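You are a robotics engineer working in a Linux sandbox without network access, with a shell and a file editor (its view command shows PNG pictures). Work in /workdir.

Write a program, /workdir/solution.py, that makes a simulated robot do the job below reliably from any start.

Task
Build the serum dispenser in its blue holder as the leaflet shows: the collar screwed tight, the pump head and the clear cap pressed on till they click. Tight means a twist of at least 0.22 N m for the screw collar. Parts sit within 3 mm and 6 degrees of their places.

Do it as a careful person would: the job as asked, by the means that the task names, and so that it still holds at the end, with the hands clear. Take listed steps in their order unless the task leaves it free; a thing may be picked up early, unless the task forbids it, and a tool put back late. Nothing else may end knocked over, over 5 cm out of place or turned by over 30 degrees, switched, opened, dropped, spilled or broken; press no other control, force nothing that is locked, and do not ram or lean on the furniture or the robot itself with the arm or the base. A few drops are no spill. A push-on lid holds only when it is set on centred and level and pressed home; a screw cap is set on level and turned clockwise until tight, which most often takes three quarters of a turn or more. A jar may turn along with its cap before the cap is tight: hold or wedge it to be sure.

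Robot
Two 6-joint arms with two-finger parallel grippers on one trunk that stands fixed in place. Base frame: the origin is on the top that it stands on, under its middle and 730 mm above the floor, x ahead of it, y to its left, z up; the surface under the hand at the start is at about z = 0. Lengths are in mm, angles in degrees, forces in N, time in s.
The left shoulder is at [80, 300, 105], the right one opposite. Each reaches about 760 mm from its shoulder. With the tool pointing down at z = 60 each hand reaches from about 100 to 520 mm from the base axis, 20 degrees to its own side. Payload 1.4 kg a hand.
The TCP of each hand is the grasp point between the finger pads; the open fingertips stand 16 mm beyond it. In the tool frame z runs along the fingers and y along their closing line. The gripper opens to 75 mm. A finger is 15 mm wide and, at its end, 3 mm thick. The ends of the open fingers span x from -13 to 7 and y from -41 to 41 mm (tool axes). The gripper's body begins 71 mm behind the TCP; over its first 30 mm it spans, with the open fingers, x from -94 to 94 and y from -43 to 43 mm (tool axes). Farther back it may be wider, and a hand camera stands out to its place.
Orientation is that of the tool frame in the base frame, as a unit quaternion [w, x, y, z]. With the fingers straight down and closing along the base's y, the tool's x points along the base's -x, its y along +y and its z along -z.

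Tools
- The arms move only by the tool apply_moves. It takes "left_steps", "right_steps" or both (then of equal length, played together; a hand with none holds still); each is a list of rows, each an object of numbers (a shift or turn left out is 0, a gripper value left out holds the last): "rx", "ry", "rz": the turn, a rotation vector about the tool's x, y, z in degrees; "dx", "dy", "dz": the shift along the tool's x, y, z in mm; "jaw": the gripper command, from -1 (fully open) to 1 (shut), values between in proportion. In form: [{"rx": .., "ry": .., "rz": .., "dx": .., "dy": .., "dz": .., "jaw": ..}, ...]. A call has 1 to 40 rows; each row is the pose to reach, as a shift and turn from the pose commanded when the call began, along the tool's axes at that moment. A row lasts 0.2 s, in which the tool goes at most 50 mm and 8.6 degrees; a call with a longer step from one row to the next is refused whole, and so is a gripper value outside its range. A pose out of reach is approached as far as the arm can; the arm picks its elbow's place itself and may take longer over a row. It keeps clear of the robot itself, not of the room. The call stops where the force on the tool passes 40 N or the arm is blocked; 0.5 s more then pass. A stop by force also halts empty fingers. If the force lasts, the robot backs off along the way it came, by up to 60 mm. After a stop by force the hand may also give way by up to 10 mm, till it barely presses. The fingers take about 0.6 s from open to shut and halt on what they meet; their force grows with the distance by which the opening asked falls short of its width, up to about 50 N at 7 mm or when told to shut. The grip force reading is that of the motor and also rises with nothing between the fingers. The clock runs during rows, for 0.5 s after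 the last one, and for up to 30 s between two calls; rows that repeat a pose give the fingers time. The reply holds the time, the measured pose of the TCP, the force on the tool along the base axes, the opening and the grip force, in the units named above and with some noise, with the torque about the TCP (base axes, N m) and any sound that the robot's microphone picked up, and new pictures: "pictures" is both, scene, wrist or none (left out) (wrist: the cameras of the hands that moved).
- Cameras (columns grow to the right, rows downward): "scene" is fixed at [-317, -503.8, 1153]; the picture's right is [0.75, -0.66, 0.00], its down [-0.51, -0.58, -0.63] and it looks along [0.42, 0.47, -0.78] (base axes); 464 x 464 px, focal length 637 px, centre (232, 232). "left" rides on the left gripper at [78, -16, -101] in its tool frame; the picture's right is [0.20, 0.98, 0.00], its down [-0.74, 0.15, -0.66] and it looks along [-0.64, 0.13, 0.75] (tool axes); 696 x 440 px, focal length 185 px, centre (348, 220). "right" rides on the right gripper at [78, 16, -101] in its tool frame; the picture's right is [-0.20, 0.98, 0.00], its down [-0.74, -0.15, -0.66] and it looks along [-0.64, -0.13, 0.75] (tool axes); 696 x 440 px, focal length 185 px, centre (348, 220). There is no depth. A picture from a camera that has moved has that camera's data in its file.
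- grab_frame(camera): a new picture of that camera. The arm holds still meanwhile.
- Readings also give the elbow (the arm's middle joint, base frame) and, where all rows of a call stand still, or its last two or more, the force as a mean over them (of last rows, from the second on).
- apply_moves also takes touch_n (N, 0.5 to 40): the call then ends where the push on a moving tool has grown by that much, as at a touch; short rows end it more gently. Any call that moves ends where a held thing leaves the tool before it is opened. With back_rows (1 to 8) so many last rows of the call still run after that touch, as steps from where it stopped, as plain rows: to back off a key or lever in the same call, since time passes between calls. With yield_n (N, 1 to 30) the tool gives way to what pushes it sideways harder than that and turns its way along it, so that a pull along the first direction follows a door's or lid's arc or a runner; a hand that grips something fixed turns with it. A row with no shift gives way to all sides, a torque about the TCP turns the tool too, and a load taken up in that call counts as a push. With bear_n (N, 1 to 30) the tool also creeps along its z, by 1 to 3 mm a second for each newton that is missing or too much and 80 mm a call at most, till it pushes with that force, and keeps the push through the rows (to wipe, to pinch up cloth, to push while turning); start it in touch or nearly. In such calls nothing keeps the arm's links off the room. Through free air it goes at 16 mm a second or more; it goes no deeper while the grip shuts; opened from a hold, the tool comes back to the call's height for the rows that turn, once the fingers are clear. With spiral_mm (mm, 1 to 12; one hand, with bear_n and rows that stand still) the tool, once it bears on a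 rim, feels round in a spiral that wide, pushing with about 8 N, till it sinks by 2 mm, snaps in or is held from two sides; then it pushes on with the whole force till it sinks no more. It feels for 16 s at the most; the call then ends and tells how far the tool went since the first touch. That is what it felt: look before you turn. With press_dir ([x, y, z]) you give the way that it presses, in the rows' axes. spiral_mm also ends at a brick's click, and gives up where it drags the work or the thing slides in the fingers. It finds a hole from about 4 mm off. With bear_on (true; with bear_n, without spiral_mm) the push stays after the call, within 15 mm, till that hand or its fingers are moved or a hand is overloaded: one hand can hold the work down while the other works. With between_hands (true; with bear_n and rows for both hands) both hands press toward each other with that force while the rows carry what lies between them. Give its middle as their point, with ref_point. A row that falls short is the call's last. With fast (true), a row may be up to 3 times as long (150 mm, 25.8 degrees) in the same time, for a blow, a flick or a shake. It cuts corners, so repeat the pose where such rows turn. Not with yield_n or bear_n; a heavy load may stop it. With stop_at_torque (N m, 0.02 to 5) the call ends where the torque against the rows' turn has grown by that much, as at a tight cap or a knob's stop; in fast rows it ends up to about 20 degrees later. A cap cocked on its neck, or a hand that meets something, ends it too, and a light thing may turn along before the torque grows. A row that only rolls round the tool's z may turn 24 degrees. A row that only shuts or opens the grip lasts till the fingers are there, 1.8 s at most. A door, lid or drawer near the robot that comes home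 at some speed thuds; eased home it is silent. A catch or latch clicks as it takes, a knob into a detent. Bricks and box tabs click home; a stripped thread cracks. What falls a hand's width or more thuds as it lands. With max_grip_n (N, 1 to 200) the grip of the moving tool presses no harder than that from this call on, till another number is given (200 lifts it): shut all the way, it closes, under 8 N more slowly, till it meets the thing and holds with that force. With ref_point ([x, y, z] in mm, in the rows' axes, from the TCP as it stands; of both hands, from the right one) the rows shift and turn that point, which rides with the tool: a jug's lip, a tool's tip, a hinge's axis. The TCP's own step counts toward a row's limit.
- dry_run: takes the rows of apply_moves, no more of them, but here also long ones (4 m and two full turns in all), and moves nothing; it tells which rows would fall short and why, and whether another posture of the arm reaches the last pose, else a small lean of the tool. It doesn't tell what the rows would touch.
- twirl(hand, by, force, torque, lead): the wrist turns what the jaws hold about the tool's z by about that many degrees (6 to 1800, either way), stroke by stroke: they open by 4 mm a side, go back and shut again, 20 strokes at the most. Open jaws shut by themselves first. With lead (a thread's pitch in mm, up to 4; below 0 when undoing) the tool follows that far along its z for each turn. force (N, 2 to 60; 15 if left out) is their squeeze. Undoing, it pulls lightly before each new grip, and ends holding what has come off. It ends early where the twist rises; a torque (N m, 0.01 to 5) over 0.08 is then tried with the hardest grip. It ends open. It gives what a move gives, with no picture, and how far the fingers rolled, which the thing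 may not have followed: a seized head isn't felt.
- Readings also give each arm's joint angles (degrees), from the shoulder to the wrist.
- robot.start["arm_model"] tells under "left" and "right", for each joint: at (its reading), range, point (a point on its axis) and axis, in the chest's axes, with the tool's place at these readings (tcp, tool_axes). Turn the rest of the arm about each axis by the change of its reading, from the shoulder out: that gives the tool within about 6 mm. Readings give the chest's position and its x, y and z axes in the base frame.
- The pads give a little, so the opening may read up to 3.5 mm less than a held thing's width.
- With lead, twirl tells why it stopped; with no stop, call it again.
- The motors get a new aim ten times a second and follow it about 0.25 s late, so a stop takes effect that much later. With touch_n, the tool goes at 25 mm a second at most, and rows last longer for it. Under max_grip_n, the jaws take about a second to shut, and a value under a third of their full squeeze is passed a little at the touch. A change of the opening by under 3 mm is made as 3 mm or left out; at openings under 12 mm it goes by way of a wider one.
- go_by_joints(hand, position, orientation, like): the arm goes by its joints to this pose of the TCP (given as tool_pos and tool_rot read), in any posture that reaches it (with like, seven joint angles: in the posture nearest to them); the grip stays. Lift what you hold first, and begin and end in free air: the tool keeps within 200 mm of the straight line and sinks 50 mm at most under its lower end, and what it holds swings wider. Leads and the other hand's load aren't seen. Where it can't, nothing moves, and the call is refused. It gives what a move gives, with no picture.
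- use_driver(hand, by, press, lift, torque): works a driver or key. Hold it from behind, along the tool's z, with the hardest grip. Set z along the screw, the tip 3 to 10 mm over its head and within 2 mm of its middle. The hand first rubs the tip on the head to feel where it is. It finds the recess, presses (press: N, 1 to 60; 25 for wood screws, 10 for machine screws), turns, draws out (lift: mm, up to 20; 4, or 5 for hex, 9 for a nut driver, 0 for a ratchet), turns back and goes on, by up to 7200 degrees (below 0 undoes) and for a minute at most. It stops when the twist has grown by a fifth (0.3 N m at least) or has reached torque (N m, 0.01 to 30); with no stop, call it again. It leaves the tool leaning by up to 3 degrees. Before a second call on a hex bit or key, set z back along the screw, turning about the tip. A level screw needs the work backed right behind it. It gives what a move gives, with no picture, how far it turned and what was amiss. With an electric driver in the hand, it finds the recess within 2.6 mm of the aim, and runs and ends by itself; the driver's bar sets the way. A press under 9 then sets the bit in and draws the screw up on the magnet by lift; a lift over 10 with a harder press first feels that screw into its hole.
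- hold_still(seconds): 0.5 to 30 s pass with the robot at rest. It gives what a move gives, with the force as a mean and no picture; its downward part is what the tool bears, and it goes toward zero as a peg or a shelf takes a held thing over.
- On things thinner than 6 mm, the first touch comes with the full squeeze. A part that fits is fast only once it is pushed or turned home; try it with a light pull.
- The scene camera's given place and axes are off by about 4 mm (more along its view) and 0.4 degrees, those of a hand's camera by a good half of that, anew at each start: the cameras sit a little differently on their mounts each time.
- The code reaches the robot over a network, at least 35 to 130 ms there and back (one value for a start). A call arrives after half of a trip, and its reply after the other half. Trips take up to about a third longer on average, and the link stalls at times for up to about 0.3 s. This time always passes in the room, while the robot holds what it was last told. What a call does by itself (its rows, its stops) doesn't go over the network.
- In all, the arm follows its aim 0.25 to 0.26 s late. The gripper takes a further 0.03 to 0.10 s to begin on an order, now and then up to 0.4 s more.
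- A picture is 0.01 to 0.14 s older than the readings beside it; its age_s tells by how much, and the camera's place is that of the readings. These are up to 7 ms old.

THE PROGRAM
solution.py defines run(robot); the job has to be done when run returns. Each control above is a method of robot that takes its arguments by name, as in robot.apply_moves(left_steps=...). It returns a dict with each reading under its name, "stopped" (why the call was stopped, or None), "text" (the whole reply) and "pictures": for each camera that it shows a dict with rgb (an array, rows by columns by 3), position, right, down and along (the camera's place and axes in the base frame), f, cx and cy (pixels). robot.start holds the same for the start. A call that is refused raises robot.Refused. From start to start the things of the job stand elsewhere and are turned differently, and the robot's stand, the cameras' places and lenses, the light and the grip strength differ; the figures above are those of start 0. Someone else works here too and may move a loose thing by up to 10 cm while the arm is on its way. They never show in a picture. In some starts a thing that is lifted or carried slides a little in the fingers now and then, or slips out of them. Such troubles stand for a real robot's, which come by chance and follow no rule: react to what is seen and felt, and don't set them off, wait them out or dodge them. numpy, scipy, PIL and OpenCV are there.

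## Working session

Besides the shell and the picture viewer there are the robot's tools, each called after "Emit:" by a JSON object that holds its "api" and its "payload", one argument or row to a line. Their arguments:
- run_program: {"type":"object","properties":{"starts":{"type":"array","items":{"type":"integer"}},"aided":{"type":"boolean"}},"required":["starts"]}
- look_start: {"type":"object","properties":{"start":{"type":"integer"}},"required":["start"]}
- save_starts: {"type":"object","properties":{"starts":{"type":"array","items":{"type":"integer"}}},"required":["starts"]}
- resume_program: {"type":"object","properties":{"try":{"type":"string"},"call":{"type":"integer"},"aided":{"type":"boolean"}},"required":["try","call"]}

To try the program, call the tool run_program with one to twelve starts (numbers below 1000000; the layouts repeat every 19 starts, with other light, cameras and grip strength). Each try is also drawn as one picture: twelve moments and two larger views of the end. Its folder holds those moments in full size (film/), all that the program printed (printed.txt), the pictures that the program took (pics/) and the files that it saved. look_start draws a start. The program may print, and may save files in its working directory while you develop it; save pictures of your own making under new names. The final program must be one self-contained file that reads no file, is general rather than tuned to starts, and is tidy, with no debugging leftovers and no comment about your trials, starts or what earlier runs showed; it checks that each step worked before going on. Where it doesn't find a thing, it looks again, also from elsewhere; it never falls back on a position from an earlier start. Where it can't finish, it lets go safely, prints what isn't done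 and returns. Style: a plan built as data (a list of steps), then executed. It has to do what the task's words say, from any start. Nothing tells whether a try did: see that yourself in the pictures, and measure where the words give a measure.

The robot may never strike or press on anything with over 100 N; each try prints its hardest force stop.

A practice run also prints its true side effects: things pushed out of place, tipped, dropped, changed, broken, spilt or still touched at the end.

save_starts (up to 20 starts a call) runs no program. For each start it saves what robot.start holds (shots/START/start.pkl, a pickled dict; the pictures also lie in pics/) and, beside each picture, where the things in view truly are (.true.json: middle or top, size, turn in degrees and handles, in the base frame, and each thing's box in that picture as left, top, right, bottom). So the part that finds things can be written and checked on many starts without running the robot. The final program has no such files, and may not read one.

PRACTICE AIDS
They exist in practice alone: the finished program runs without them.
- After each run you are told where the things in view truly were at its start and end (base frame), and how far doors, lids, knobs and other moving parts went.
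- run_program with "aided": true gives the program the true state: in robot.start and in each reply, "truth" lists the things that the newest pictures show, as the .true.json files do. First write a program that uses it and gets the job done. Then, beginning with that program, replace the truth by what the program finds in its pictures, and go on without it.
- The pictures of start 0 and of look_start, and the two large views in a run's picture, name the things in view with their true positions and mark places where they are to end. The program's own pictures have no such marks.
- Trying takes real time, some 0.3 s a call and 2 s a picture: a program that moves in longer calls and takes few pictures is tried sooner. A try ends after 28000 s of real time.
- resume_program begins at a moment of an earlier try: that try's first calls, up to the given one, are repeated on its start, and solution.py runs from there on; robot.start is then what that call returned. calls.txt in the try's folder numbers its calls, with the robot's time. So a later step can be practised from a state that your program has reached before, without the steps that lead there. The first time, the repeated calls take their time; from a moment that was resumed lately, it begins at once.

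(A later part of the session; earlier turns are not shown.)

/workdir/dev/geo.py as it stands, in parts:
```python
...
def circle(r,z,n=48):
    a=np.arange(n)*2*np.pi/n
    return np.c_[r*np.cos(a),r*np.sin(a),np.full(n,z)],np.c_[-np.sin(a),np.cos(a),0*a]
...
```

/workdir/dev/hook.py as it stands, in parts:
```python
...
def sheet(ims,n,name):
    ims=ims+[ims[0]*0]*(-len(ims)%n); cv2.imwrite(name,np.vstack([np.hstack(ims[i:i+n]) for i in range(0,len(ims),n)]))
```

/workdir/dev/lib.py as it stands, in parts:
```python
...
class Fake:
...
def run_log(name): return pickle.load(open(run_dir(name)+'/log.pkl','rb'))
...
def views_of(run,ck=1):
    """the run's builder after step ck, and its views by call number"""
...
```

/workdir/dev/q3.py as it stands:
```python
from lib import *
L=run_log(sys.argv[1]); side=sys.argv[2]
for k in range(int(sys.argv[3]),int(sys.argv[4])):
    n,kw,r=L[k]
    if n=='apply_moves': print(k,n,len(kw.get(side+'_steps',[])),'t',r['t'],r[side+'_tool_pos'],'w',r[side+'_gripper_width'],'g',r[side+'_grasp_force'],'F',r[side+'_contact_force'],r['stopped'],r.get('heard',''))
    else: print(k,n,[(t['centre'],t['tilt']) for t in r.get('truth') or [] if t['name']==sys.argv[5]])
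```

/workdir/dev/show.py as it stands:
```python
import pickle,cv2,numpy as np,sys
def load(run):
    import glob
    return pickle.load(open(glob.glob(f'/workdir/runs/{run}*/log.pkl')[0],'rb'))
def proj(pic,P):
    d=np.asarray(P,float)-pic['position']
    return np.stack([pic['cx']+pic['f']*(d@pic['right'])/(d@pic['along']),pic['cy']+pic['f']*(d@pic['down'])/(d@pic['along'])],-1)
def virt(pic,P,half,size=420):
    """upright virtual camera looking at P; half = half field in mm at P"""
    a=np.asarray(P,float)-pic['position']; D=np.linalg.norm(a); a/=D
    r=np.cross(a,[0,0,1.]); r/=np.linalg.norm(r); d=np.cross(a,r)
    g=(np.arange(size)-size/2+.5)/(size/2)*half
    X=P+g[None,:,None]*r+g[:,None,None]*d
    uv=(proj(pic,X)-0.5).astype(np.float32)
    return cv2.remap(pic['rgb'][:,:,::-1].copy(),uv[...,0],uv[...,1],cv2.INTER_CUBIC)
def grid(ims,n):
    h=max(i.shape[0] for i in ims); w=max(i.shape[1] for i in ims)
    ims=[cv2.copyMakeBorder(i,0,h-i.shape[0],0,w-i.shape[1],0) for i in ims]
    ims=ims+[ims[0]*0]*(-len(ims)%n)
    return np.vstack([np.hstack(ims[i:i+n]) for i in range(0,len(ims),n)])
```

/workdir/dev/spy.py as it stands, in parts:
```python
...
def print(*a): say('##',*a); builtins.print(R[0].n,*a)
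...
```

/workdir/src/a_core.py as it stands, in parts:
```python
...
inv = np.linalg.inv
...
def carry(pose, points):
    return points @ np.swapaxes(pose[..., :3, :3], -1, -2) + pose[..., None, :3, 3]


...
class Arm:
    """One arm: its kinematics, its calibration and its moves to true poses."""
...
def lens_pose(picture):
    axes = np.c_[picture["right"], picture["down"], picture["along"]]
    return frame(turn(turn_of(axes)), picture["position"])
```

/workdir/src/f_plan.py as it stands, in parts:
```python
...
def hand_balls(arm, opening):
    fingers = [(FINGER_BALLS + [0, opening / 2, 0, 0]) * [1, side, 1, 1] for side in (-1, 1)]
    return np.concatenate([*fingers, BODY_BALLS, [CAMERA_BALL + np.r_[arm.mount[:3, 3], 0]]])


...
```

View /workdir/runs/036_start10/spy.png

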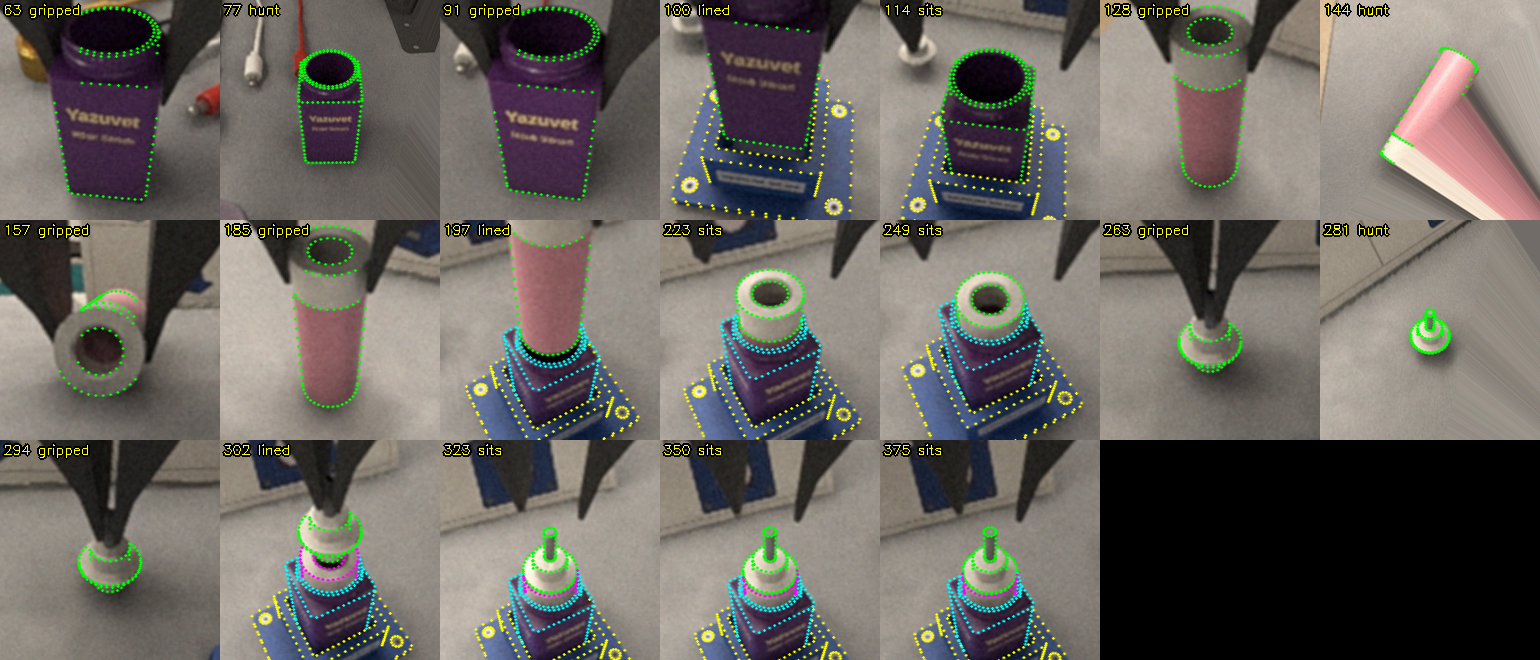

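```bash
cd /workdir; for p in case cartridge "pump insert" collar spring "pump head" cap; do echo -n "$p: "; grep -h -E "measure $p " runs/03[016]_*/spy.txt | sed -E "s/.*measure $p ([^ ]+).*/\1/" | sort -n | tr '\n' ' '; echo; done; for s in 13 3 9 0 1 8; do echo "== $s"; grep -v -E "held \[|stack drift|settle|cand .* 0 (2|1)[0-9] " runs/036_start$s/spy.txt | grep -v -E "glance (case|cartridge) \[" | tail -n 22 | cut -c1-200 | uniq | head -n 16; done
```

```text
case: 9.7 9.9 9.9 9.9 10.0 10.0 10.0 10.0 10.0 10.0 10.1 10.1 10.1 10.2 10.2 10.2 10.2 10.2 10.3 10.3 10.3 10.4 10.4 10.4 10.4 10.4 10.5 10.5 10.6 10.6 
cartridge: None 13.2 13.2 13.2 13.2 13.4 13.4 13.5 13.6 13.6 13.6 13.7 13.7 13.8 13.9 13.9 14.0 14.0 14.0 14.3 14.4 14.4 14.4 14.4 14.5 14.6 14.6 22.3 23.0 23.7 23.9 23.9 24.1 24.2 24.5 24.8 24.8 24.8 24.8 24.9 24.9 25.1 25.3 25.3 25.5 25.5 25.5 25.7 25.8 25.9 26.0 26.1 26.6 26.6 
pump insert: 87.3 87.5 87.6 87.6 87.6 87.6 87.6 87.7 87.8 87.9 87.9 87.9 88.0 88.1 88.3 88.4 88.5 88.6 88.9 89.0 89.1 89.1 89.4 89.7 89.8 90.1 90.4 90.4 90.5 
collar: None 80.9 81.0 81.0 81.0 81.2 81.2 81.2 81.8 81.8 82.0 82.0 82.1 82.3 82.3 82.4 82.5 82.6 82.6 82.6 82.7 82.8 83.2 83.3 83.8 87.1 87.1 87.2 87.2 87.3 87.3 87.4 87.4 87.4 87.5 87.5 87.6 87.6 87.7 87.7 87.8 87.8 87.8 87.8 87.8 88.1 88.1 88.1 88.2 
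spring: 113.0 113.5 113.6 113.7 113.7 113.8 113.8 113.8 113.9 114.0 114.0 114.0 114.1 114.2 114.2 114.2 114.3 114.6 114.7 114.7 114.8 115.0 115.0 115.4 
pump head: None 117.8 118.0 118.0 118.2 118.3 118.6 118.8 118.8 118.8 118.9 118.9 119.0 119.1 119.2 119.2 119.2 119.3 119.4 119.5 119.5 119.7 120.0 125.9 
cap: 106.4 106.5 106.7 106.8 106.8 106.9 106.9 107.1 107.1 107.1 107.2 107.3 107.3 107.4 107.4 107.8 107.9 107.9 108.4 108.7 108.9 108.9 109.0 109.1 109.3 109.4 
== 13
  65       TRUE square outer case [ 83. 154.  20.  90.] (was [108. 167.  41.   0.] )
  71   cand case 0 4 0.08[114. 160.] 0.04[ 73. 149.] 0.00[ 17. 158.] 0.01[143. 154.] 0.00[ 51. 189.]
  71   cand case 90.0 4 0.29[ 83. 151.] 0.31[ 82. 151.] 0.03[ 78. 129.]
  71 hunt case [ 81.7 150.8  19.8] tilt 90 dir -173
  71 plan set down left r 152 yaw -82 pitch -36 z 24 -> r 289 yaw -74 pitch 54 z 67 tilt 0 [338.  215.6]
  87 ## Trying again: the case was not gripped.
  91   cand case 0 2 0.20[102. 155.] 0.07[ 70. 158.] 0.02[ 30. 151.] 0.00[ 73. 115.] 0.00[ 76. 192.] 0.00[ 97. 116.] 0.00[ 37. 115.]
  91   cand case 90.0 2 0.45[ 81. 154.] 0.12[108. 155.] 0.00[  7. 154.]
  91 hunt case [ 81.  154.3  19.8] tilt 90 dir -179
  91 plan set down left r 146 yaw -87 pitch -36 z 24 -> r 289 yaw -74 pitch 54 z 67 tilt 0 [338.  215.6]
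 107 ## Trying again: the case was not gripped.
 111   cand case 0 2 0.19[102. 155.] 0.07[ 69. 156.] 0.02[ 31. 152.] 0.00[ 74. 115.] 0.00[ 75. 189.] 0.00[  5. 168.] 0.00[ 97. 117.]
 111   cand case 90.0 2 0.52[ 81. 154.] 0.16[105. 155.] 0.00[ 10. 149.]
 111 hunt case [ 81.2 153.6  19.8] tilt 90 dir -177
 111 plan set down left r 148 yaw -86 pitch -36 z 24 -> r 289 yaw -74 pitch 54 z 67 tilt 0 [338.  215.6]
 127 ## Trying again: the case was not gripped.
== 3
   0 ===== 0 find the holder and the parts
  50 time 404 robot 68.7
  50 ===== 1 stand the case in the holder
  50 plan left [  5.  -24.2 -90.6]
  64 gripped [-0.2 -1.8] m0.76/106 in tool [ 1.9 -1.4 18.5] w 39.7 30.7
  65 DROP case 39
  66 ## Trying again: test drop.
  68       TRUE square outer case [271. 309.  20.  90.] (was [318. 288.  41.   0.] )
  78   cand case 0 6 0.06[285. 298.] 0.03[252. 323.] 0.00[302. 289.] 0.00[222. 285.] 0.00[279. 329.] 0.01[246. 353.] 0.00[317. 322.] 0.00[255. 272.]
  78   cand case 90.0 6 0.54[265. 307.] 0.04[280. 277.] 0.00[247. 377.]
  78 hunt case [264.9 307.3  19.8] tilt 90 dir 157
  78 plan_set_down FAILED there is no way to set the case down
  78 ## Trying again: there is no way to set the case down.
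  78 plan_set_down FAILED there is no way to set the case down
  78 ## Trying again: there is no way to set the case down.
  78 plan_set_down FAILED there is no way to set the case down
== 9
   0 ===== 0 find the holder and the parts
  50 time 430 robot 66.7
  50 ===== 1 stand the case in the holder
  50 plan right [ 7.5 85.9 89.2]
  66 gripped [-0.2  0.7] m0.68/108 in tool [ 2.1  0.3 18.4] w 39.6 27.8
  67 DROP case 22
  68 ## Trying again: test drop.
  71       TRUE square outer case [308. -84.  20.  90.] (was [310. -29.  41.   0.] )
  83   cand case 0 7 0.04[310. -67.] 0.05[ 315. -104.] 0.00[311. -25.] 0.00[ 353. -106.] 0.00[ 309. -139.]
  83   cand case 90.0 7 0.51[316. -85.] 0.01[ 303. -112.] 0.01[332. -47.]
  83 hunt case [315.8 -85.1  19.8] tilt 90 dir -90
  83 plan_set_down FAILED there is no way to set the case down
  83 ## Trying again: there is no way to set the case down.
  83 plan_set_down FAILED there is no way to set the case down
  83 ## Trying again: there is no way to set the case down.
  83 plan_set_down FAILED there is no way to set the case down
== 0
 110 feed [37.8  4. ] 40.9@0/0 37.5@0/-0 32.3@0/-2 27.6@0/1 25.0@0/-0 20.3@1/0 15.7@0/1 11.9@0/-0 10.8@0/4 10.6@2/6 | side [ 0.5 -0. ] w 39.7
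 114       TRUE square outer case [250. 100.  51.   0.] (was [250. 100.  85.   0.] )
 114 measure case 10.1 [0.62]
 114 time 669 robot 247.7
 114 ===== 2 push the cartridge into the case
 114 plan left [ 10.  -53.8 -46.2]
 128 gripped [-1.  -0.5] m0.88/89 in tool [ 2.1  0.6 16.9] w 29.2 38.9
 129 DROP cartridge 49
 130 ## Trying again: test drop.
 132       TRUE serum cartridge [133. 188.  15.  90.] (was [118. 113.  44.   0.] )
 138   cand cartridge 0 4 0.02[112. 159.] 0.01[133. 181.] 0.01[143. 167.] 0.01[113. 145.] 0.01[117. 203.] 0.01[105. 182.]
 138   cand cartridge 90.0 4 0.31[127. 191.] 0.00[176. 117.] 0.00[ 85. 161.]
 138 hunt cartridge [127.  191.5  14.9] tilt 90 dir 79
 138 plan_set_down FAILED there is no way to set the cartridge down
 138 ## Trying again: there is no way to set the cartridge down.
 138 plan_set_down FAILED there is no way to set the cartridge down
== 1
 169 feed [36.4  4. ] 35.4@0/1 28.0@0/0 20.7@0/0 12.8@0/1 10.2@0/3 9.9@1/4 10.0@3/7 | side [-0.6 -0. ] w 39.8
 173       TRUE square outer case [300.   0.  51.   0.] (was [300.   0.  84.   1.] )
 173 measure case 10.3 [0.66]
 173 time 1371 robot 398.7
 173 ===== 2 push the cartridge into the case
 173 plan right [15.  34.4 51.7]
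 187 gripped [-0.7  0.6] m0.73/91 in tool [ 2.8 -0.8 19.5] w 28.8 39.3
 188 DROP cartridge 41
 189 ## Trying again: test drop.
 191       TRUE serum cartridge [ 431. -132.   15.   90.] (was [410. -61.  44.   1.] )
 203   cand cartridge 0 7 -0.01[ 437. -151.] 0.01[ 412. -106.] -0.01[ 409. -132.] 0.00[ 442. -118.] 0.01[ 402. -109.] -0.01[ 411. -151.] 0.00[ 443. -164.] -0.00[436. -94.]
 203   cand cartridge 90.0 7 0.33[ 429. -133.] 0.13[ 412. -122.] 0.15[ 416. -135.]
 203 hunt cartridge [ 428.5 -132.7   14.9] tilt 90 dir -73
 203 plan_set_down FAILED there is no way to set the cartridge down
 203 ## Trying again: there is no way to set the cartridge down.
 203 plan_set_down FAILED there is no way to set the cartridge down
== 8
 147       TRUE square outer case [300. 100.  51.   0.] (was [300. 100.  84.   0.] )
 147 measure case 10.2 [0.66]
 147 time 960 robot 324.8
 147 ===== 2 push the cartridge into the case
 147 plan left [ 15.  -31.4 -39.7]
 163 gripped [-0.1 -0.3] m0.86/90 in tool [ 2.7 -0.6 17. ] w 29.0 35.6
 164 DROP cartridge 66
 165 ## Trying again: test drop.
 167       TRUE serum cartridge [251. 168.  15.  90.] (was [102. 172.  44.   0.] )
 167       TRUE pump insert [299. 179.  23.   0.] (was [280. 190.  23.   0.] )
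 173   cand cartridge 0 4 0.05[254. 169.] 0.08[240. 144.] 0.01[251. 185.] 0.02[234. 157.] 0.01[212. 146.] 0.00[233. 114.]
 173   cand cartridge 90.0 4 0.58[252. 169.] 0.50[252. 169.] 0.05[232. 161.]
 173 hunt cartridge [252.1 168.7  14.9] tilt 90 dir 59
 173 plan_set_down FAILED there is no way to set the cartridge down
 173 ## Trying again: there is no way to set the cartridge down.
 173 plan_set_down FAILED there is no way to set the cartridge down
```

View /workdir/runs/036_start13/film.png

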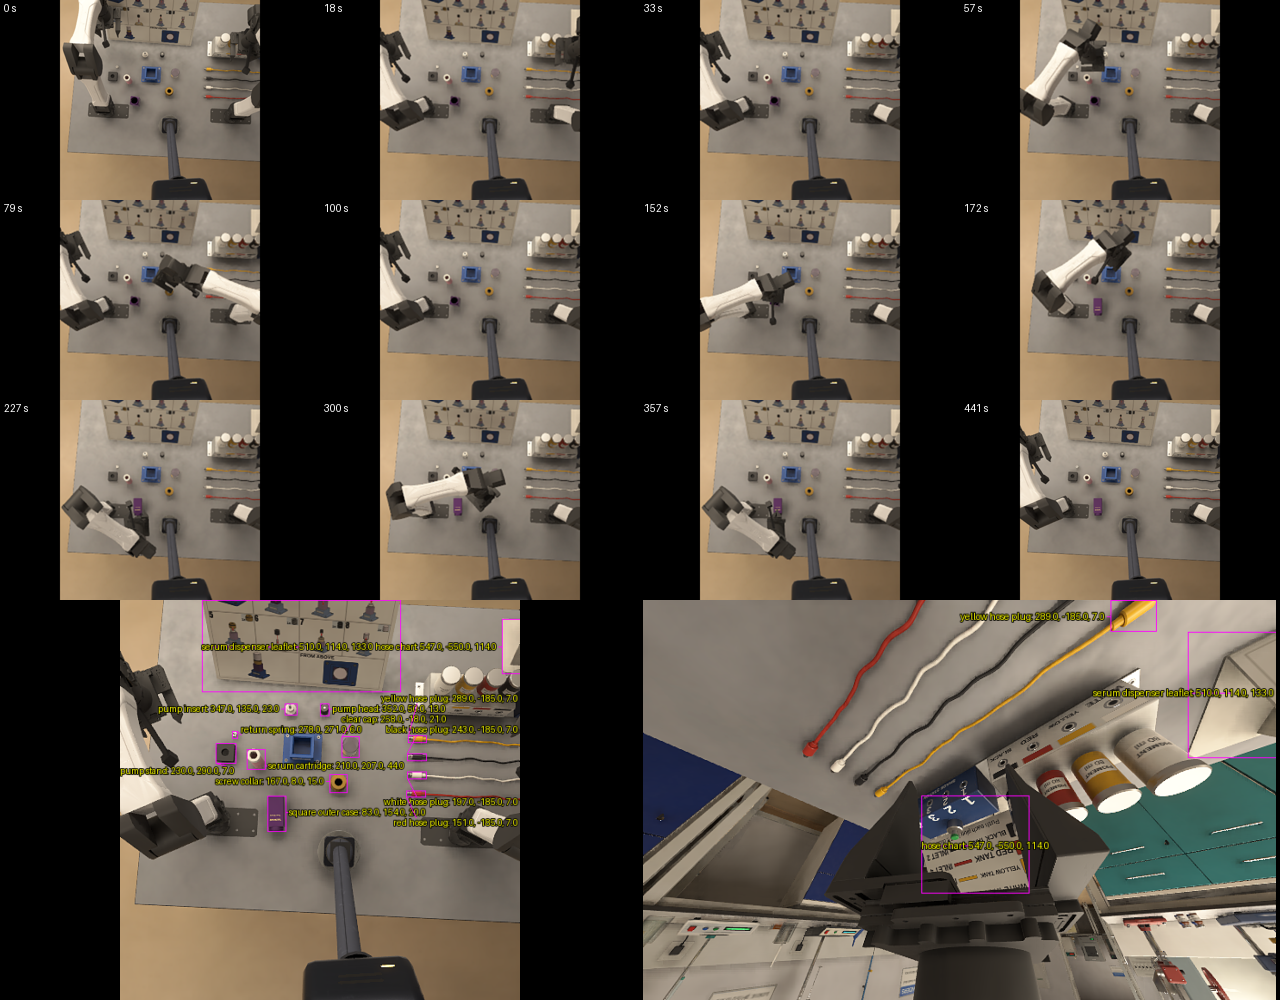

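```bash
cd /workdir; awk '$1>=66 && $1<=88' runs/036_start13/spy.txt | cut -c1-200; cd dev; python3 q3.py 036_start13 left 72 88 'square outer case' | cut -c1-260; python3 - <<'E'
from lib import *
L=run_log('036_start13'); print(L[81][2]['text'][:700]); print(L[0][2]['arm_model']['left']['range'])
E
```

```text
  71   cand case 0 4 0.08[114. 160.] 0.04[ 73. 149.] 0.00[ 17. 158.] 0.01[143. 154.] 0.00[ 51. 189.]
  71   cand case 90.0 4 0.29[ 83. 151.] 0.31[ 82. 151.] 0.03[ 78. 129.]
  71 hunt case [ 81.7 150.8  19.8] tilt 90 dir -173
  71 plan set down left r 152 yaw -82 pitch -36 z 24 -> r 289 yaw -74 pitch 54 z 67 tilt 0 [338.  215.6]
  75 glance case [1.4 0.1] m0.88/88 tone 0.47 tip z 84.1 w 57.6
  77 glance case [-0.3 -0.4] m0.67/88 tone 0.56 tip z 52.5 w 57.6
  79 glance case [0.  0.1] m0.70/87 tone 0.55 tip z 51.7 w 57.6
  83   settle [  0.8   0.3 -38.3] -> [  1.1   1.7 -36.9] 4
  87 ## Trying again: the case was not gripped.
72 apply_moves 3 t 203.4 [248.1, 121.3, 134.7] w 57.6 g 0.0 F [-1.1, -1.1, -1.1] None 
73 apply_moves 35 t 211.0 [66.5, 148.4, 102.6] w 57.6 g 0.0 F [0.2, -0.9, 1.1] None 
74 apply_moves 2 t 212.0 [66.6, 148.3, 102.6] w 57.6 g 0.1 F [-0.2, -0.3, -0.4] None 
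75 grab_frame [([83.0, 154.0, 20.0], 90)]
76 apply_moves 6 t 214.1 [67.6, 153.0, 70.0] w 57.6 g 0.1 F [0.8, -0.7, 0.2] None 
77 grab_frame [([83.0, 154.0, 20.0], 90)]
78 apply_moves 8 t 215.4 [67.4, 152.9, 69.4] w 57.6 g 0.0 F [0.8, -0.2, 0.5] None 
79 grab_frame [([83.0, 154.0, 20.0], 90)]
80 apply_moves 9 t 218.1 [67.5, 151.8, 68.4] w 57.6 g 0.1 F [-0.5, -1.0, -0.4] None 
81 apply_moves 9 t 218.9 [67.3, 151.5, 68.0] w 57.6 g 0.1 F [0.4, -0.7, 0.1] None 
82 apply_moves 9 t 219.7 [67.3, 151.5, 68.0] w 57.6 g 0.1 F [-0.3, 0.1, -0.3] None 
83 apply_moves 9 t 220.5 [67.3, 151.5, 68.0] w 57.6 g 0.0 F [0.4, 0.3, -0.4] None 
84 apply_moves 9 t 221.4 [67.4, 151.5, 68.0] w 57.6 g 0.0 F [-0.3, 0.2, -0.1] None 
85 apply_moves 7 t 225.4 [68.2, 152.0, 67.5] w 0.7 g 0.0 F [-0.9, 0.4, -1.4] None 
86 apply_moves 4 t 227.2 [68.0, 152.0, 67.5] w 57.4 g 0.1 F [0.2, 0.4, -0.3] None 
87 apply_moves 6 t 229.0 [67.1, 154.9, 100.0] w 57.4 g 0.0 F [-0.8, 0.3, -1.0] None 
t: 218.9
left_tool_pos: [67.3, 151.5, 68.0]
left_tool_rot: [-0.024, 0.97, 0.012, 0.241]
left_contact_force: [0.4, -0.7, 0.1]
left_ft_torque: [0.04, 0.0, -0.01]
left_gripper_width: 57.6
left_grasp_force: 0.1
left_joint angles: [124.7, -7.4, 0.0, 135.2, 71.4, 110.8, -50.3]
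left_elbow: [68.0, 312.0, 367.1]
left hand out of reach, approached as far as the arm can: row 1 (row 1: the arm would meet the robot's body; short by 35.0 mm and 0.0 degrees)
right_tool_pos: [247.7, -386.6, 182.6]
right_tool_rot: [0.093, 0.214, 0.972, -0.02]
right_contact_force: [0.3, -0.3, -0.6]
right_ft_torque: [-0.02, 0.0, 0.01]
right_gripper_width: 74.9
right_grasp_force: 0.0
right_joint angles: [-24.8, -13.0, 0.0, 102.
[[-148.0, 173.0], [-88.0, 118.0], [0.0, 0.0], [2.0, 175.0], [-88.0, 88.0], [2.0, 178.0], [-118.0, 118.0]]
```

```bash
cd /workdir; grep -v -E "held \[|stack drift|cand .* 0 (2|1)[0-9] " runs/036_start2/spy.txt | awk '($1>=300 && $1<=400)||($1>=655 && $1<=800)|| $1>=883' | grep -v -E "^ +(File|self|[a-z~^])" | cut -c1-190; tail -n 25 runs/036_start2/spy.txt | grep File
```

```text
 300 ## Trying again: test drop.
 302       TRUE pump insert [321. 155.  11. 112.] (was [381. 174.  23.   0.] )
 314   cand pump insert 0 7 0.07[331. 150.] 0.01[281. 141.] 0.02[347. 146.] 0.00[248. 154.] 0.00[504. 193.]
 314   cand pump insert 64.0 7 0.14[337. 152.] 0.01[280. 154.] 0.01[344.  19.]
 314   cand pump insert 111.0 7 0.13[322. 147.] 0.01[267. 138.] 0.01[347.  18.]
 327   cand pump insert 0 6 0.12[330. 150.] 0.05[ 233. -287.] 0.01[ 14. -18.] 0.00[395. -69.] 0.00[ 237. -317.] 0.04[ 238. -276.] 0.00[533. 323.] 0.00[306. -72.]
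 327   cand pump insert 64.0 6 0.19[336. 151.] 0.03[ 227. -299.] 0.04[ 227. -300.]
 327   cand pump insert 111.0 6 0.07[324. 147.] 0.01[ 222. -292.] 0.02[ 13. -11.]
 340   cand pump insert 0 6 0.01[ 495. -135.] 0.07[ 230. -279.] 0.01[ 606. -144.] 0.03[330. 149.] 0.06[ 437. -407.] 0.00[427.  14.] 0.01[ 504. -361.] 0.00[495. 307.]
 340   cand pump insert 64.0 6 0.07[336. 151.] 0.05[ 226. -290.] 0.03[ 493. -139.]
 340   cand pump insert 111.0 6 0.05[ 223. -293.] 0.05[ 485. -142.] 0.02[ 585. -142.]
 340 hunt pump insert [335.9 151.2  16.8] tilt 64 dir 15
 340 plan set down left r 326 yaw 41 pitch -10 z 30 -> r 193 yaw 44 pitch 54 z 44 tilt 0 [117.4 112.4]
 346 glance pump insert [-11.9   1.1] m0.25/118 tone 0.50 tip z 88.3 w 22.5
 348 glance pump insert [-0.   0.8] m0.26/118 tone 0.51 tip z 53.8 w 22.5
 350       TRUE pump insert [322. 154.  12. 106.] (was [321. 155.  11. 112.] )
 350 glance pump insert [ 2.9 -0.7] m0.27/114 tone 0.58 tip z 22.9 w 22.5
 354   settle [ 0.4 -1.2 -6.1] -> [-0.3 -0.5  0.1] 4
 358 ## Trying again: the pump insert was not gripped.
 361       TRUE pump insert [371. 144.  17.  63.] (was [322. 154.  12. 106.] )
 371   cand pump insert 0 6 0.04[370. 147.] -0.00[397.  26.] 0.02[384. 137.] 0.00[236. 149.] 0.00[280. 146.] 0.00[348.   8.] -0.00[406. 105.]
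 371   cand pump insert 64.0 6 0.18[372. 135.] 0.00[387.  11.] 0.01[345.   9.]
 371   cand pump insert 111.0 6 0.08[363. 145.] 0.00[393.   6.] 0.00[330.  30.]
 384   cand pump insert 0 6 0.07[366. 142.] 0.06[ 234. -286.] 0.01[ 12. -21.] 0.00[ 236. -319.] 0.00[542. 326.] 0.03[ 237. -275.] 0.01[394. -70.] 0.00[305. -72.]
 384   cand pump insert 64.0 6 0.18[373. 135.] 0.10[ 242. -303.] 0.04[  7. -16.]
 384   cand pump insert 111.0 6 0.05[362. 138.] 0.04[ 232. -295.] 0.00[ 227. -313.]
 397   cand pump insert 0 6 0.01[ 497. -135.] 0.06[ 230. -280.] 0.02[ 605. -144.] 0.05[ 438. -399.] 0.01[ 506. -362.] 0.00[24.  6.] 0.00[418.   8.] 0.02[366. 141.]
 397   cand pump insert 64.0 6 0.03[ 495. -139.] 0.05[ 226. -291.] 0.06[-3. 11.]
 397   cand pump insert 111.0 6 0.00[ 222. -299.] 0.03[ 482. -142.] 0.03[ 580. -148.]
 397 hunt pump insert [372.5 135.5  16.8] tilt 64 dir -50
 397 plan set down left r 368 yaw -21 pitch -4 z 30 -> r 266 yaw -23 pitch 50 z 45 tilt 10 [162.4  56.2]
 655   settle [-1.7  1.  -0.6] -> [ 0.4 -0.6 -1.5] 4
 658 gripped [0.2 0.1] m0.43/20 in tool [ 3.4 -0.3 20.1] w 11.2 21.6
 659 DROP spring 48
 660 ## Trying again: test drop.
 678   cand spring 0 6 0.00[ 341. -146.] 0.10[ 299. -119.] 0.02[ 277. -277.] 0.06[ 351. -163.] 0.07[ 237. -277.] 0.00[ 349. -159.] 0.00[ 347. -153.] 0.00[ 322. -272.]
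 678   cand spring 90.0 6 0.06[ 342. -143.] 0.01[ 324. -148.] 0.06[ 343. -144.]
 692   cand spring 0 6 0.08[ 299. -120.] 0.03[ 284. -283.] 0.07[257. 168.] 0.11[ 352. -163.] 0.04[288. 185.] 0.05[ 285. -308.] 0.05[ 234. -277.] 0.02[ 232. -343.]
 692   cand spring 90.0 6 0.06[ 290. -272.] 0.02[ 293. -119.] -0.03[ 349. -161.]
 707   cand spring 0 6 0.39[ 299. -119.] 0.05[ 461. -292.] 0.03[ 401. -293.] 0.01[ 453. -293.] 0.03[ 235. -278.] 0.03[265. 202.] 0.08[ 400. -328.] 0.02[ 266. -268.]
 707   cand spring 90.0 6 0.11[ 299. -120.] 0.08[ 459. -295.] 0.04[ 87. 197.]
 707 hunt spring [ 298.5 -119.4    6. ] tilt 0 dir 147
 707 plan left [ 15.  -50.4 -52.3]
 713 glance spring [-0.  -0.1] m0.84/43 tone 0.59 tip z 57.7 w 29.2
 715 glance spring [-0.9  0.1] m0.36/43 tone 0.44 tip z 16.2 w 29.2
 717 glance spring None m0.23/43 tone 0.19 tip z 7.3 w 29.2
 719 ## Trying again: the spring was not where it had been.
 735   cand spring 0 5 0.10[ 299. -120.] 0.05[ 334. -138.] 0.11[ 354. -163.] 0.03[ 286. -277.] 0.00[ 349. -160.] 0.04[ 290. -114.] 0.05[ 238. -274.] 0.00[ 352. -159.]
 735   cand spring 90.0 5 0.06[ 341. -141.] 0.05[ 353. -137.] 0.03[ 293. -116.]
 749   cand spring 0 6 0.04[ 284. -279.] 0.06[257. 167.] -0.04[ 347. -162.] 0.03[285. 187.] 0.07[ 300. -119.] 0.04[ 341. -144.] 0.02[ 283. -292.] 0.05[265. 200.]
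 749   cand spring 90.0 6 0.05[ 290. -270.] 0.01[ 337. -137.] 0.04[ 229. -290.]
 764   cand spring 0 6 0.40[ 298. -119.] -0.00[ 434. -288.] 0.07[ 462. -292.] 0.02[ 401. -293.] 0.03[ 223. -277.] 0.01[ 434. -288.] 0.04[266. 202.] 0.01[ 439. -135.]
 764   cand spring 90.0 6 0.14[ 299. -120.] 0.06[ 338. -143.] 0.03[ 455. -283.]
 764 hunt spring [ 298.4 -119.3    6. ] tilt 0 dir 122
 764 plan left [ 15.  -50.4 -52.3]
 770 glance spring [ 0.2 -0.4] m0.82/43 tone 0.57 tip z 59.4 w 29.2
 772 glance spring [0.5 1.4] m0.29/43 tone 0.48 tip z 17.5 w 29.2
 774 glance spring None m0.26/43 tone 0.20 tip z 9.7 w 29.2
 776 ## Trying again: the spring was not where it had been.
 792   cand spring 0 5 0.04[ 333. -138.] 0.09[ 298. -119.] 0.14[ 354. -162.] 0.05[ 287. -278.] 0.00[ 350. -161.] 0.06[ 236. -273.] 0.00[ 324. -275.] 0.00[ 350. -155.]
 792   cand spring 90.0 5 0.02[ 326. -128.] 0.06[ 336. -146.] 0.06[ 344. -144.]
 883 gripped [-0.2  0.5] m0.91/33 in tool [ 2.2  0.7 18.7] w 20.8 52.8
 884 DROP pump head 50
 885 ## Trying again: test drop.
 888       TRUE pump head [ 331. -151.   11.   90.] (was [ 347. -139.   13.    0.] )
 898   cand pump head 0 6 0.10[ 322. -156.] 0.09[ 282. -288.] 0.04[ 332. -157.] 0.02[ 327. -295.] 0.03[ 277. -280.] 0.04[ 329. -166.] 0.01[ 321. -291.] 0.01[ 321. -149.]
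 898   cand pump head 90.0 6 0.32[ 327. -159.] 0.15[ 320. -163.] 0.03[ 281. -295.]
 898 hunt pump head [ 326.9 -159.3   10.7] tilt 90 dir 32
 898 plan set down right r 307 yaw 4 pitch -0 z 19 -> r 189 yaw 16 pitch 0 z 19 tilt 90 [ 186.2 -183.4]
 902 glance pump head [ 1.2 -0.5] m0.84/56 tone 0.46 tip z 78.7 w 38.8
 904 glance pump head [0.1 0.6] m0.78/55 tone 0.58 tip z 44.1 w 38.8
 906 glance pump head [0.2 0.6] m0.80/55 tone 0.61 tip z 9.3 w 38.8
 908   settle [-2.1  1.6 -4.8] -> [-0.2 -0.4 -0.2] 2
 911 gripped [0.4 0.3] m0.75/31 in tool [1.2 0.4 7.4] w 21.0 53.4
 919   settle [-2.4 -0.7 -2.3] -> [1.  0.7 0.4] 2
 923 feed [22.  3.] 17.8@0/0 13.6@0/1 10.9@0/4 10.7@1/8 | side [2.1 1.7] w 21.0
 927 plan set down right r 192 yaw 15 pitch -24 z 17 -> r 298 yaw 14 pitch 43 z 26 tilt 23 [132.4 -12.5]
 932       TRUE pump head [ 199. -169.   11.   90.] (was [ 331. -151.   11.   90.] )
 932 glance pump head [ 0.9 -0.9] m0.86/56 tone 0.53 tip z 74.8 w 39.0
 934 glance pump head [0.5 1. ] m0.80/45 tone 0.53 tip z 40.9 w 39.0
 936       TRUE square outer case [301.   1.  52.   2.] (was [300.   0.  51.   0.] )
 936       TRUE serum cartridge [301.   2.  58.   2.] (was [301.   0.  58.   0.] )
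 936       TRUE pump insert [301.   3. 111.   2.] (was [301.  -1. 111.   0.] )
 936       TRUE return spring [302.   4. 121.   2.] (was [300.  -1. 120.   0.] )
 936       TRUE screw collar [301.   3.  98.   2.] (was [300.   0.  97.   0.] )
 936 glance pump head [-0.3  0.6] m0.83/43 tone 0.48 tip z 16.8 w 39.0
 940   settle [ -4.8   0.7 -12. ] -> [-7.8 -8.7  3.9] 4
 944 ## Trying again: the pump head was not gripped.
 947       TRUE square outer case [301.   0.  51.   0.] (was [301.   1.  52.   2.] )
 947       TRUE serum cartridge [301.   0.  58.   0.] (was [301.   2.  58.   2.] )
 947       TRUE pump insert [301.   0. 111.   0.] (was [301.   3. 111.   2.] )
 947       TRUE return spring [302.   0. 120.   0.] (was [302.   4. 121.   2.] )
 947       TRUE screw collar [301.   0.  97.   0.] (was [301.   3.  98.   2.] )
 947       TRUE pump head [  99. -188.   11.   91.] (was [ 199. -169.   11.   90.] )
 957   cand pump head 0 6 0.18[  92. -190.] 0.06[ 281. -288.] 0.05[ 282. -302.] 0.04[  94. -203.] 0.01[ 182. -284.] 0.01[  85. -180.] 0.01[ 180. -276.] 0.01[ 219. -267.]
 957   cand pump head 90.0 6 0.47[  92. -191.] 0.12[ 278. -290.] 0.07[ 275. -282.]
 957 hunt pump head [  91.9 -191.    10.7] tilt 90 dir -79
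 957 plan set down right r 116 yaw 26 pitch -30 z 17 -> r 175 yaw 49 pitch -30 z 17 tilt 90 [ 192.4 -175.1]
 961 glance pump head [ 0.7 -0.1] m0.96/58 tone 0.68 tip z 78.8 w 39.0
 963 glance pump head [-0.6  1.2] m0.81/58 tone 0.71 tip z 59.7 w 39.0
 965 glance pump head [ 0.1 -0. ] m0.81/58 tone 0.72 tip z 59.7 w 39.0
 966 Traceback (most recent call last):
Refused: row 1 steps farther than a row can; nothing moved
  File "solution.py", line 1411, in take
  File "solution.py", line 1728, in g
  File "solution.py", line 283, in settle
  File "solution.py", line 275, in nudge
  File "solution.py", line 216, in play
  File "solution.py", line 1672, in g
```

```bash
cd /workdir; grep -v -E "held \[|stack drift|settle|cand .* 0 (2|1)[0-9] " runs/036_start1/spy.txt | awk '($1>=63 && $1<=150)' | cut -c1-190; grep -v -E "held \[|stack drift|settle|cand .* 0 (2|1)[0-9] " runs/036_start14/spy.txt | awk '($1>=405 && $1<=440)' | cut -c1-190; grep -h "plan set down" runs/036*/spy.txt | cut -c1-120
```

```text
  63 DROP case 23
  64 ## Trying again: test drop.
  67       TRUE square outer case [346. 108.  20.  90.] (was [388.  78.  41.   0.] )
  79   cand case 0 7 0.08[328. 120.] 0.06[368.  90.] 0.02[308. 135.] 0.01[543.  66.] 0.00[398.  71.] 0.00[328.  73.] 0.00[310. 103.] 0.01[494.  93.]
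  79   cand case 90.0 7 0.46[343. 108.] 0.03[378. 109.] 0.03[310. 102.]
  79 hunt case [343.4 108.1  19.8] tilt 90 dir 144
  79 plan set down left r 319 yaw -2 pitch 42 z 26 -> r 297 yaw 96 pitch -48 z 64 tilt 0 [297.2 120. ]
  83       TRUE square outer case [426. 105.  20.  90.] (was [346. 108.  20.  90.] )
  83 glance case None m0.15/171 tone -0.13 tip z 84.7 w 57.7
  85 ## Trying again: the case was not where it had been.
 100   cand case 0 7 0.08[414. 110.] 0.01[481.  83.] 0.02[448.  98.] 0.09[395. 119.] 0.00[429.  71.]
 100   cand case 90.0 7 0.66[424. 104.] 0.14[447.  95.] 0.05[386. 122.]
 100 hunt case [424.1 104.4  19.8] tilt 90 dir 152
 100 plan set down left r 391 yaw -0 pitch 36 z 27 -> r 344 yaw 115 pitch -54 z 63 tilt 0 [372.2 150. ]
 104 glance case [-0.2 -0.3] m0.79/165 tone 0.74 tip z 86.9 w 57.7
 106 glance case [ 0.7 -0.5] m0.75/169 tone 0.77 tip z 49.5 w 57.7
 108 glance case [ 0.8 -0.3] m0.63/168 tone 0.52 tip z 15.8 w 57.7
 115 gripped [1.  2.1] m0.57/118 in tool [0.3 1.3 7.8] w 39.8 29.4
 127 feed [22.  3.] 5.7@0/-0 0.7@0/1 -0.0@0/1 -0.5@2/6 | side [1.3 0.3] w 39.8
 131 plan left [  5.   -0.  -90.1]
 134       TRUE square outer case [377. 151.  41.   0.] (was [427. 105.  20.  90.] )
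 134 glance case [2.6 1.1] m0.71/171 tone 0.64 tip z 113.0 w 57.7
 136 glance case [-0.1  0. ] m0.71/169 tone 0.76 tip z 89.3 w 57.7
 138 glance case [0.2 0. ] m0.74/165 tone 0.67 tip z 55.6 w 57.7
 144       TRUE square outer case [377. 153.  41.   1.] (was [377. 151.  41.   0.] )
 144 gripped [0.5 1.1] m0.61/112 in tool [ 0.9  1.  16.7] w 39.8 28.3
 405 gripped [0.3 0.3] m0.65/95 in tool [ 1.4  0.8 18. ] w 40.7 31.1
 406 DROP collar 17
 407 ## Trying again: test drop.
 410       TRUE screw collar [146.  81.  15.   0.] (was [147.  83.  15.   0.] )
 416   cand collar 0 4 0.54[157.  81.] 0.00[171. 119.] 0.00[130. 123.] 0.00[167.  68.]
 416   cand collar 90.0 4 0.39[155.  76.] 0.02[150.  53.] 0.02[157. 100.]
 416 hunt collar [156.8  81.4  15.4] tilt 0 dir 113
 416 plan right [15.  75.8 49.9]
 420       TRUE screw collar [209.  92.  15.   0.] (was [146.  81.  15.   0.] )
 420 glance collar None m0.06/142 tone 0.00 tip z 66.2 w 58.9
 422 ## Trying again: the collar was not where it had been.
 431   cand collar 0 4 0.46[220.  92.] -0.00[211. 124.] -0.00[247.  68.]
 431   cand collar 90.0 4 0.12[216.  85.] 0.01[195.  72.] 0.03[207.  87.]
 431 hunt collar [219.9  91.6  15.3] tilt 0 dir 147
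 431 plan right [15.  67.8 49.9]
 435 glance collar [ 0.6 -0.1] m0.73/142 tone 0.57 tip z 66.7 w 58.9
 437 glance collar [-0.3  0.4] m0.75/141 tone 0.50 tip z 43.1 w 58.9
 439 glance collar [0.5 0.2] m0.75/140 tone 0.45 tip z 18.0 w 58.9
  79 plan set down left r 319 yaw -2 pitch 42 z 26 -> r 297 yaw 96 pitch -48 z 64 tilt 0 [297.2 120. ]
 100 plan set down left r 391 yaw -0 pitch 36 z 27 -> r 344 yaw 115 pitch -54 z 63 tilt 0 [372.2 150. ]
 144 plan set down left r 260 yaw -50 pitch 42 z 21 -> r 324 yaw -118 pitch -48 z 73 tilt 0 [387.6 296.4]
 229 plan set down left r 190 yaw 48 pitch 39 z 17 -> r 241 yaw 42 pitch -8 z 37 tilt 64 [321.5 263.3]
 260 plan set down left r 236 yaw 44 pitch 40 z 30 -> r 141 yaw 43 pitch -24 z 44 tilt 0 [ 93.7 433.1]
  71 plan set down left r 152 yaw -82 pitch -36 z 24 -> r 289 yaw -74 pitch 54 z 67 tilt 0 [338.  215.6]
  91 plan set down left r 146 yaw -87 pitch -36 z 24 -> r 289 yaw -74 pitch 54 z 67 tilt 0 [338.  215.6]
 111 plan set down left r 148 yaw -86 pitch -36 z 24 -> r 289 yaw -74 pitch 54 z 67 tilt 0 [338.  215.6]
 131 plan set down left r 147 yaw -86 pitch -36 z 24 -> r 289 yaw -74 pitch 54 z 67 tilt 0 [338.  215.6]
  81 plan set down right r 255 yaw 10 pitch 42 z 26 -> r 279 yaw 121 pitch -48 z 64 tilt 0 [ 310.  -167.5]
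 175 plan set down left r 324 yaw 27 pitch -12 z 21 -> r 391 yaw 25 pitch 68 z 76 tilt 10 [407.6 132.5]
 316 plan set down left r 377 yaw -47 pitch 28 z 31 -> r 351 yaw -104 pitch -36 z 42 tilt 0 [400.  207.5]
 128 plan set down left r 391 yaw 17 pitch 30 z 27 -> r 210 yaw 40 pitch 30 z 27 tilt 90 [162.3 165.5]
 158 plan set down left r 216 yaw 39 pitch -30 z 25 -> r 337 yaw 38 pitch 60 z 66 tilt 0 [398.3 255.5]
  78 plan set down right r 192 yaw 56 pitch 42 z 26 -> r 212 yaw 122 pitch -48 z 64 tilt 0 [ 252.4 -202.6]
 177 plan set down right r 235 yaw -48 pitch 30 z 22 -> r 247 yaw -98 pitch -60 z 72 tilt 0 [147.4 -67.6]
 340 plan set down left r 326 yaw 41 pitch -10 z 30 -> r 193 yaw 44 pitch 54 z 44 tilt 0 [117.4 112.4]
 397 plan set down left r 368 yaw -21 pitch -4 z 30 -> r 266 yaw -23 pitch 50 z 45 tilt 10 [162.4  56.2]
 898 plan set down right r 307 yaw 4 pitch -0 z 19 -> r 189 yaw 16 pitch 0 z 19 tilt 90 [ 186.2 -183.4]
 927 plan set down right r 192 yaw 15 pitch -24 z 17 -> r 298 yaw 14 pitch 43 z 26 tilt 23 [132.4 -12.5]
 957 plan set down right r 116 yaw 26 pitch -30 z 17 -> r 175 yaw 49 pitch -30 z 17 tilt 90 [ 192.4 -175.1]
 142 plan set down left r 182 yaw -25 pitch -30 z 20 -> r 238 yaw -25 pitch 60 z 75 tilt 0 [161.4  79.9]
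  77 plan set down left r 252 yaw -18 pitch 48 z 26 -> r 389 yaw 106 pitch -42 z 65 tilt 0 [150.4 -79.7]
```

```bash
cd /workdir/dev; python3 q3.py 036_start2 right 933 946 'pump head' | cut -c1-200; cat > q4.py <<'E'
from lib import *
b,V=views_of('036_start2',1)
cv2.imwrite('v.png',np.vstack([V[934].rgb,V[936].rgb])[:,:,::-1])
v=V[936]; H=b.bench.holder
for z in (40,80,110,130): print(z,carry(inv(v.tool),(H.at+[0,0,z])[None]))
E
python3 q4.py; ls ../runs/036_start2/film ../runs/033_start6/film
```

```text
933 apply_moves 6 t 2040.0 [194.1, -154.9, 55.2] w 39.0 g 0.1 F [0.1, -1.3, 0.1] None 
934 grab_frame [([199.0, -169.0, 11.0], 90)]
935 apply_moves 8 t 2042.4 [196.7, -153.3, 30.0] w 39.0 g 0.1 F [-1.1, -2.5, 4.2] None 
936 grab_frame [([199.0, -169.0, 11.0], 90)]
937 apply_moves 9 t 2044.9 [197.4, -151.0, 30.7] w 39.0 g 0.0 F [0.1, -1.5, 3.6] None 
938 apply_moves 9 t 2047.3 [199.3, -147.1, 21.8] w 39.0 g 0.1 F [0.1, -3.3, 4.3] None 
939 apply_moves 9 t 2049.7 [200.6, -143.8, 15.3] w 39.0 g 0.0 F [1.3, -3.0, 5.3] None 
940 apply_moves 9 t 2052.1 [199.5, -143.4, 14.8] w 38.5 g 0.1 F [5.5, 4.6, 14.1] None 
941 apply_moves 9 t 2054.4 [197.8, -145.1, 14.5] w 38.5 g 0.0 F [6.2, 5.8, 15.5] None 
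942 apply_moves 7 t 2056.6 [185.0, -140.5, 14.1] w 0.0 g 40.5 F [2.8, 8.0, 14.6] None 
943 apply_moves 4 t 2058.2 [195.3, -147.6, 14.8] w 38.8 g 0.0 F [5.1, 5.2, 13.9] None 
944 apply_moves 11 t 2061.0 [177.2, -169.4, 80.7] w 39.0 g 0.1 F [0.7, 0.3, -0.4] None 
945 apply_moves 3 t 2062.2 [176.0, -170.3, 113.2] w 39.0 g 0.1 F [1.0, 1.4, 0.0] None 
40 [[-167.35   -7.22  -74.42]]
80 [[-152.72   -7.34 -111.65]]
110 [[-141.75   -7.43 -139.57]]
130 [[-134.43   -7.49 -158.18]]
../runs/033_start6/film:
00_160s.png
01_170s.png
02_182s.png
03_240s.png
04_257s.png
05_271s.png
06_301s.png
07_319s.png
08_338s.png
09_376s.png
10_398s.png
11_416s.png

../runs/036_start2/film:
00_0s.png
01_53s.png
02_103s.png
03_228s.png
04_319s.png
05_486s.png
06_683s.png
07_974s.png
08_1264s.png
09_1574s.png
10_1845s.png
11_2126s.png
```

View /workdir/dev/v.png

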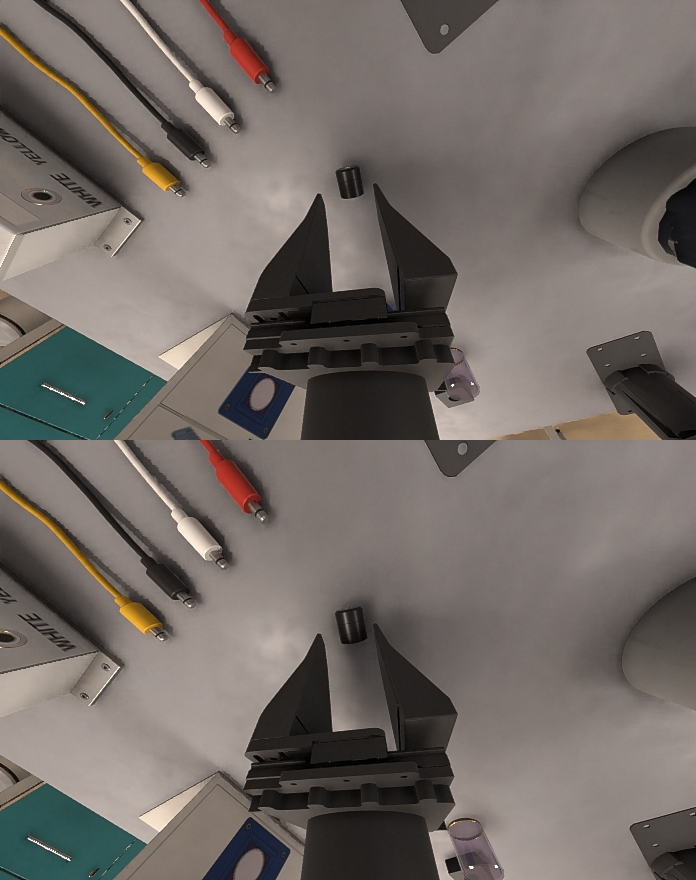

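```bash
cd /workdir/dev; cat > q5.py <<'E'
from lib import *
ims=[]
for s in (0,3,5,6,9,12,13,18):
    st=pickle.load(open(f'/workdir/shots/{s}/start.pkl','rb')); rb=Fake(st); p=st['pictures']['scene']
    C=lens_pose(p); K=4
    for side in ('left','right'):
        a=Arm(rb,side); B=hand_balls(a,75); P=carry(inv(C)@a.read,B[:,:3]); uv=p['f']*P[:,:2]/P[:,2:]+[p['cx'],p['cy']]
        c=uv[-5]; 
        if not(40<c[0]<424 and 40<c[1]<424): continue
        im=cv2.resize(p['rgb'][:,:,::-1],None,fx=K,fy=K,interpolation=cv2.INTER_CUBIC); im=(255*(im/255.)**.6).astype(np.uint8)
        for u,b,q in zip(uv,B,P): cv2.circle(im,tuple((u*K).astype(int)),int(K*p['f']*b[3]/q[2]),(0,255,0),1)
        ims.append(cv2.getRectSubPix(im,(640,640),tuple(c*K+[0,30]))[::,::]); 
ims=[cv2.resize(i,(400,400),interpolation=cv2.INTER_AREA) for i in ims]; print(len(ims)); sheet(ims[:12],4,'v.png')
E
python3 q5.py
```

```text
9
```

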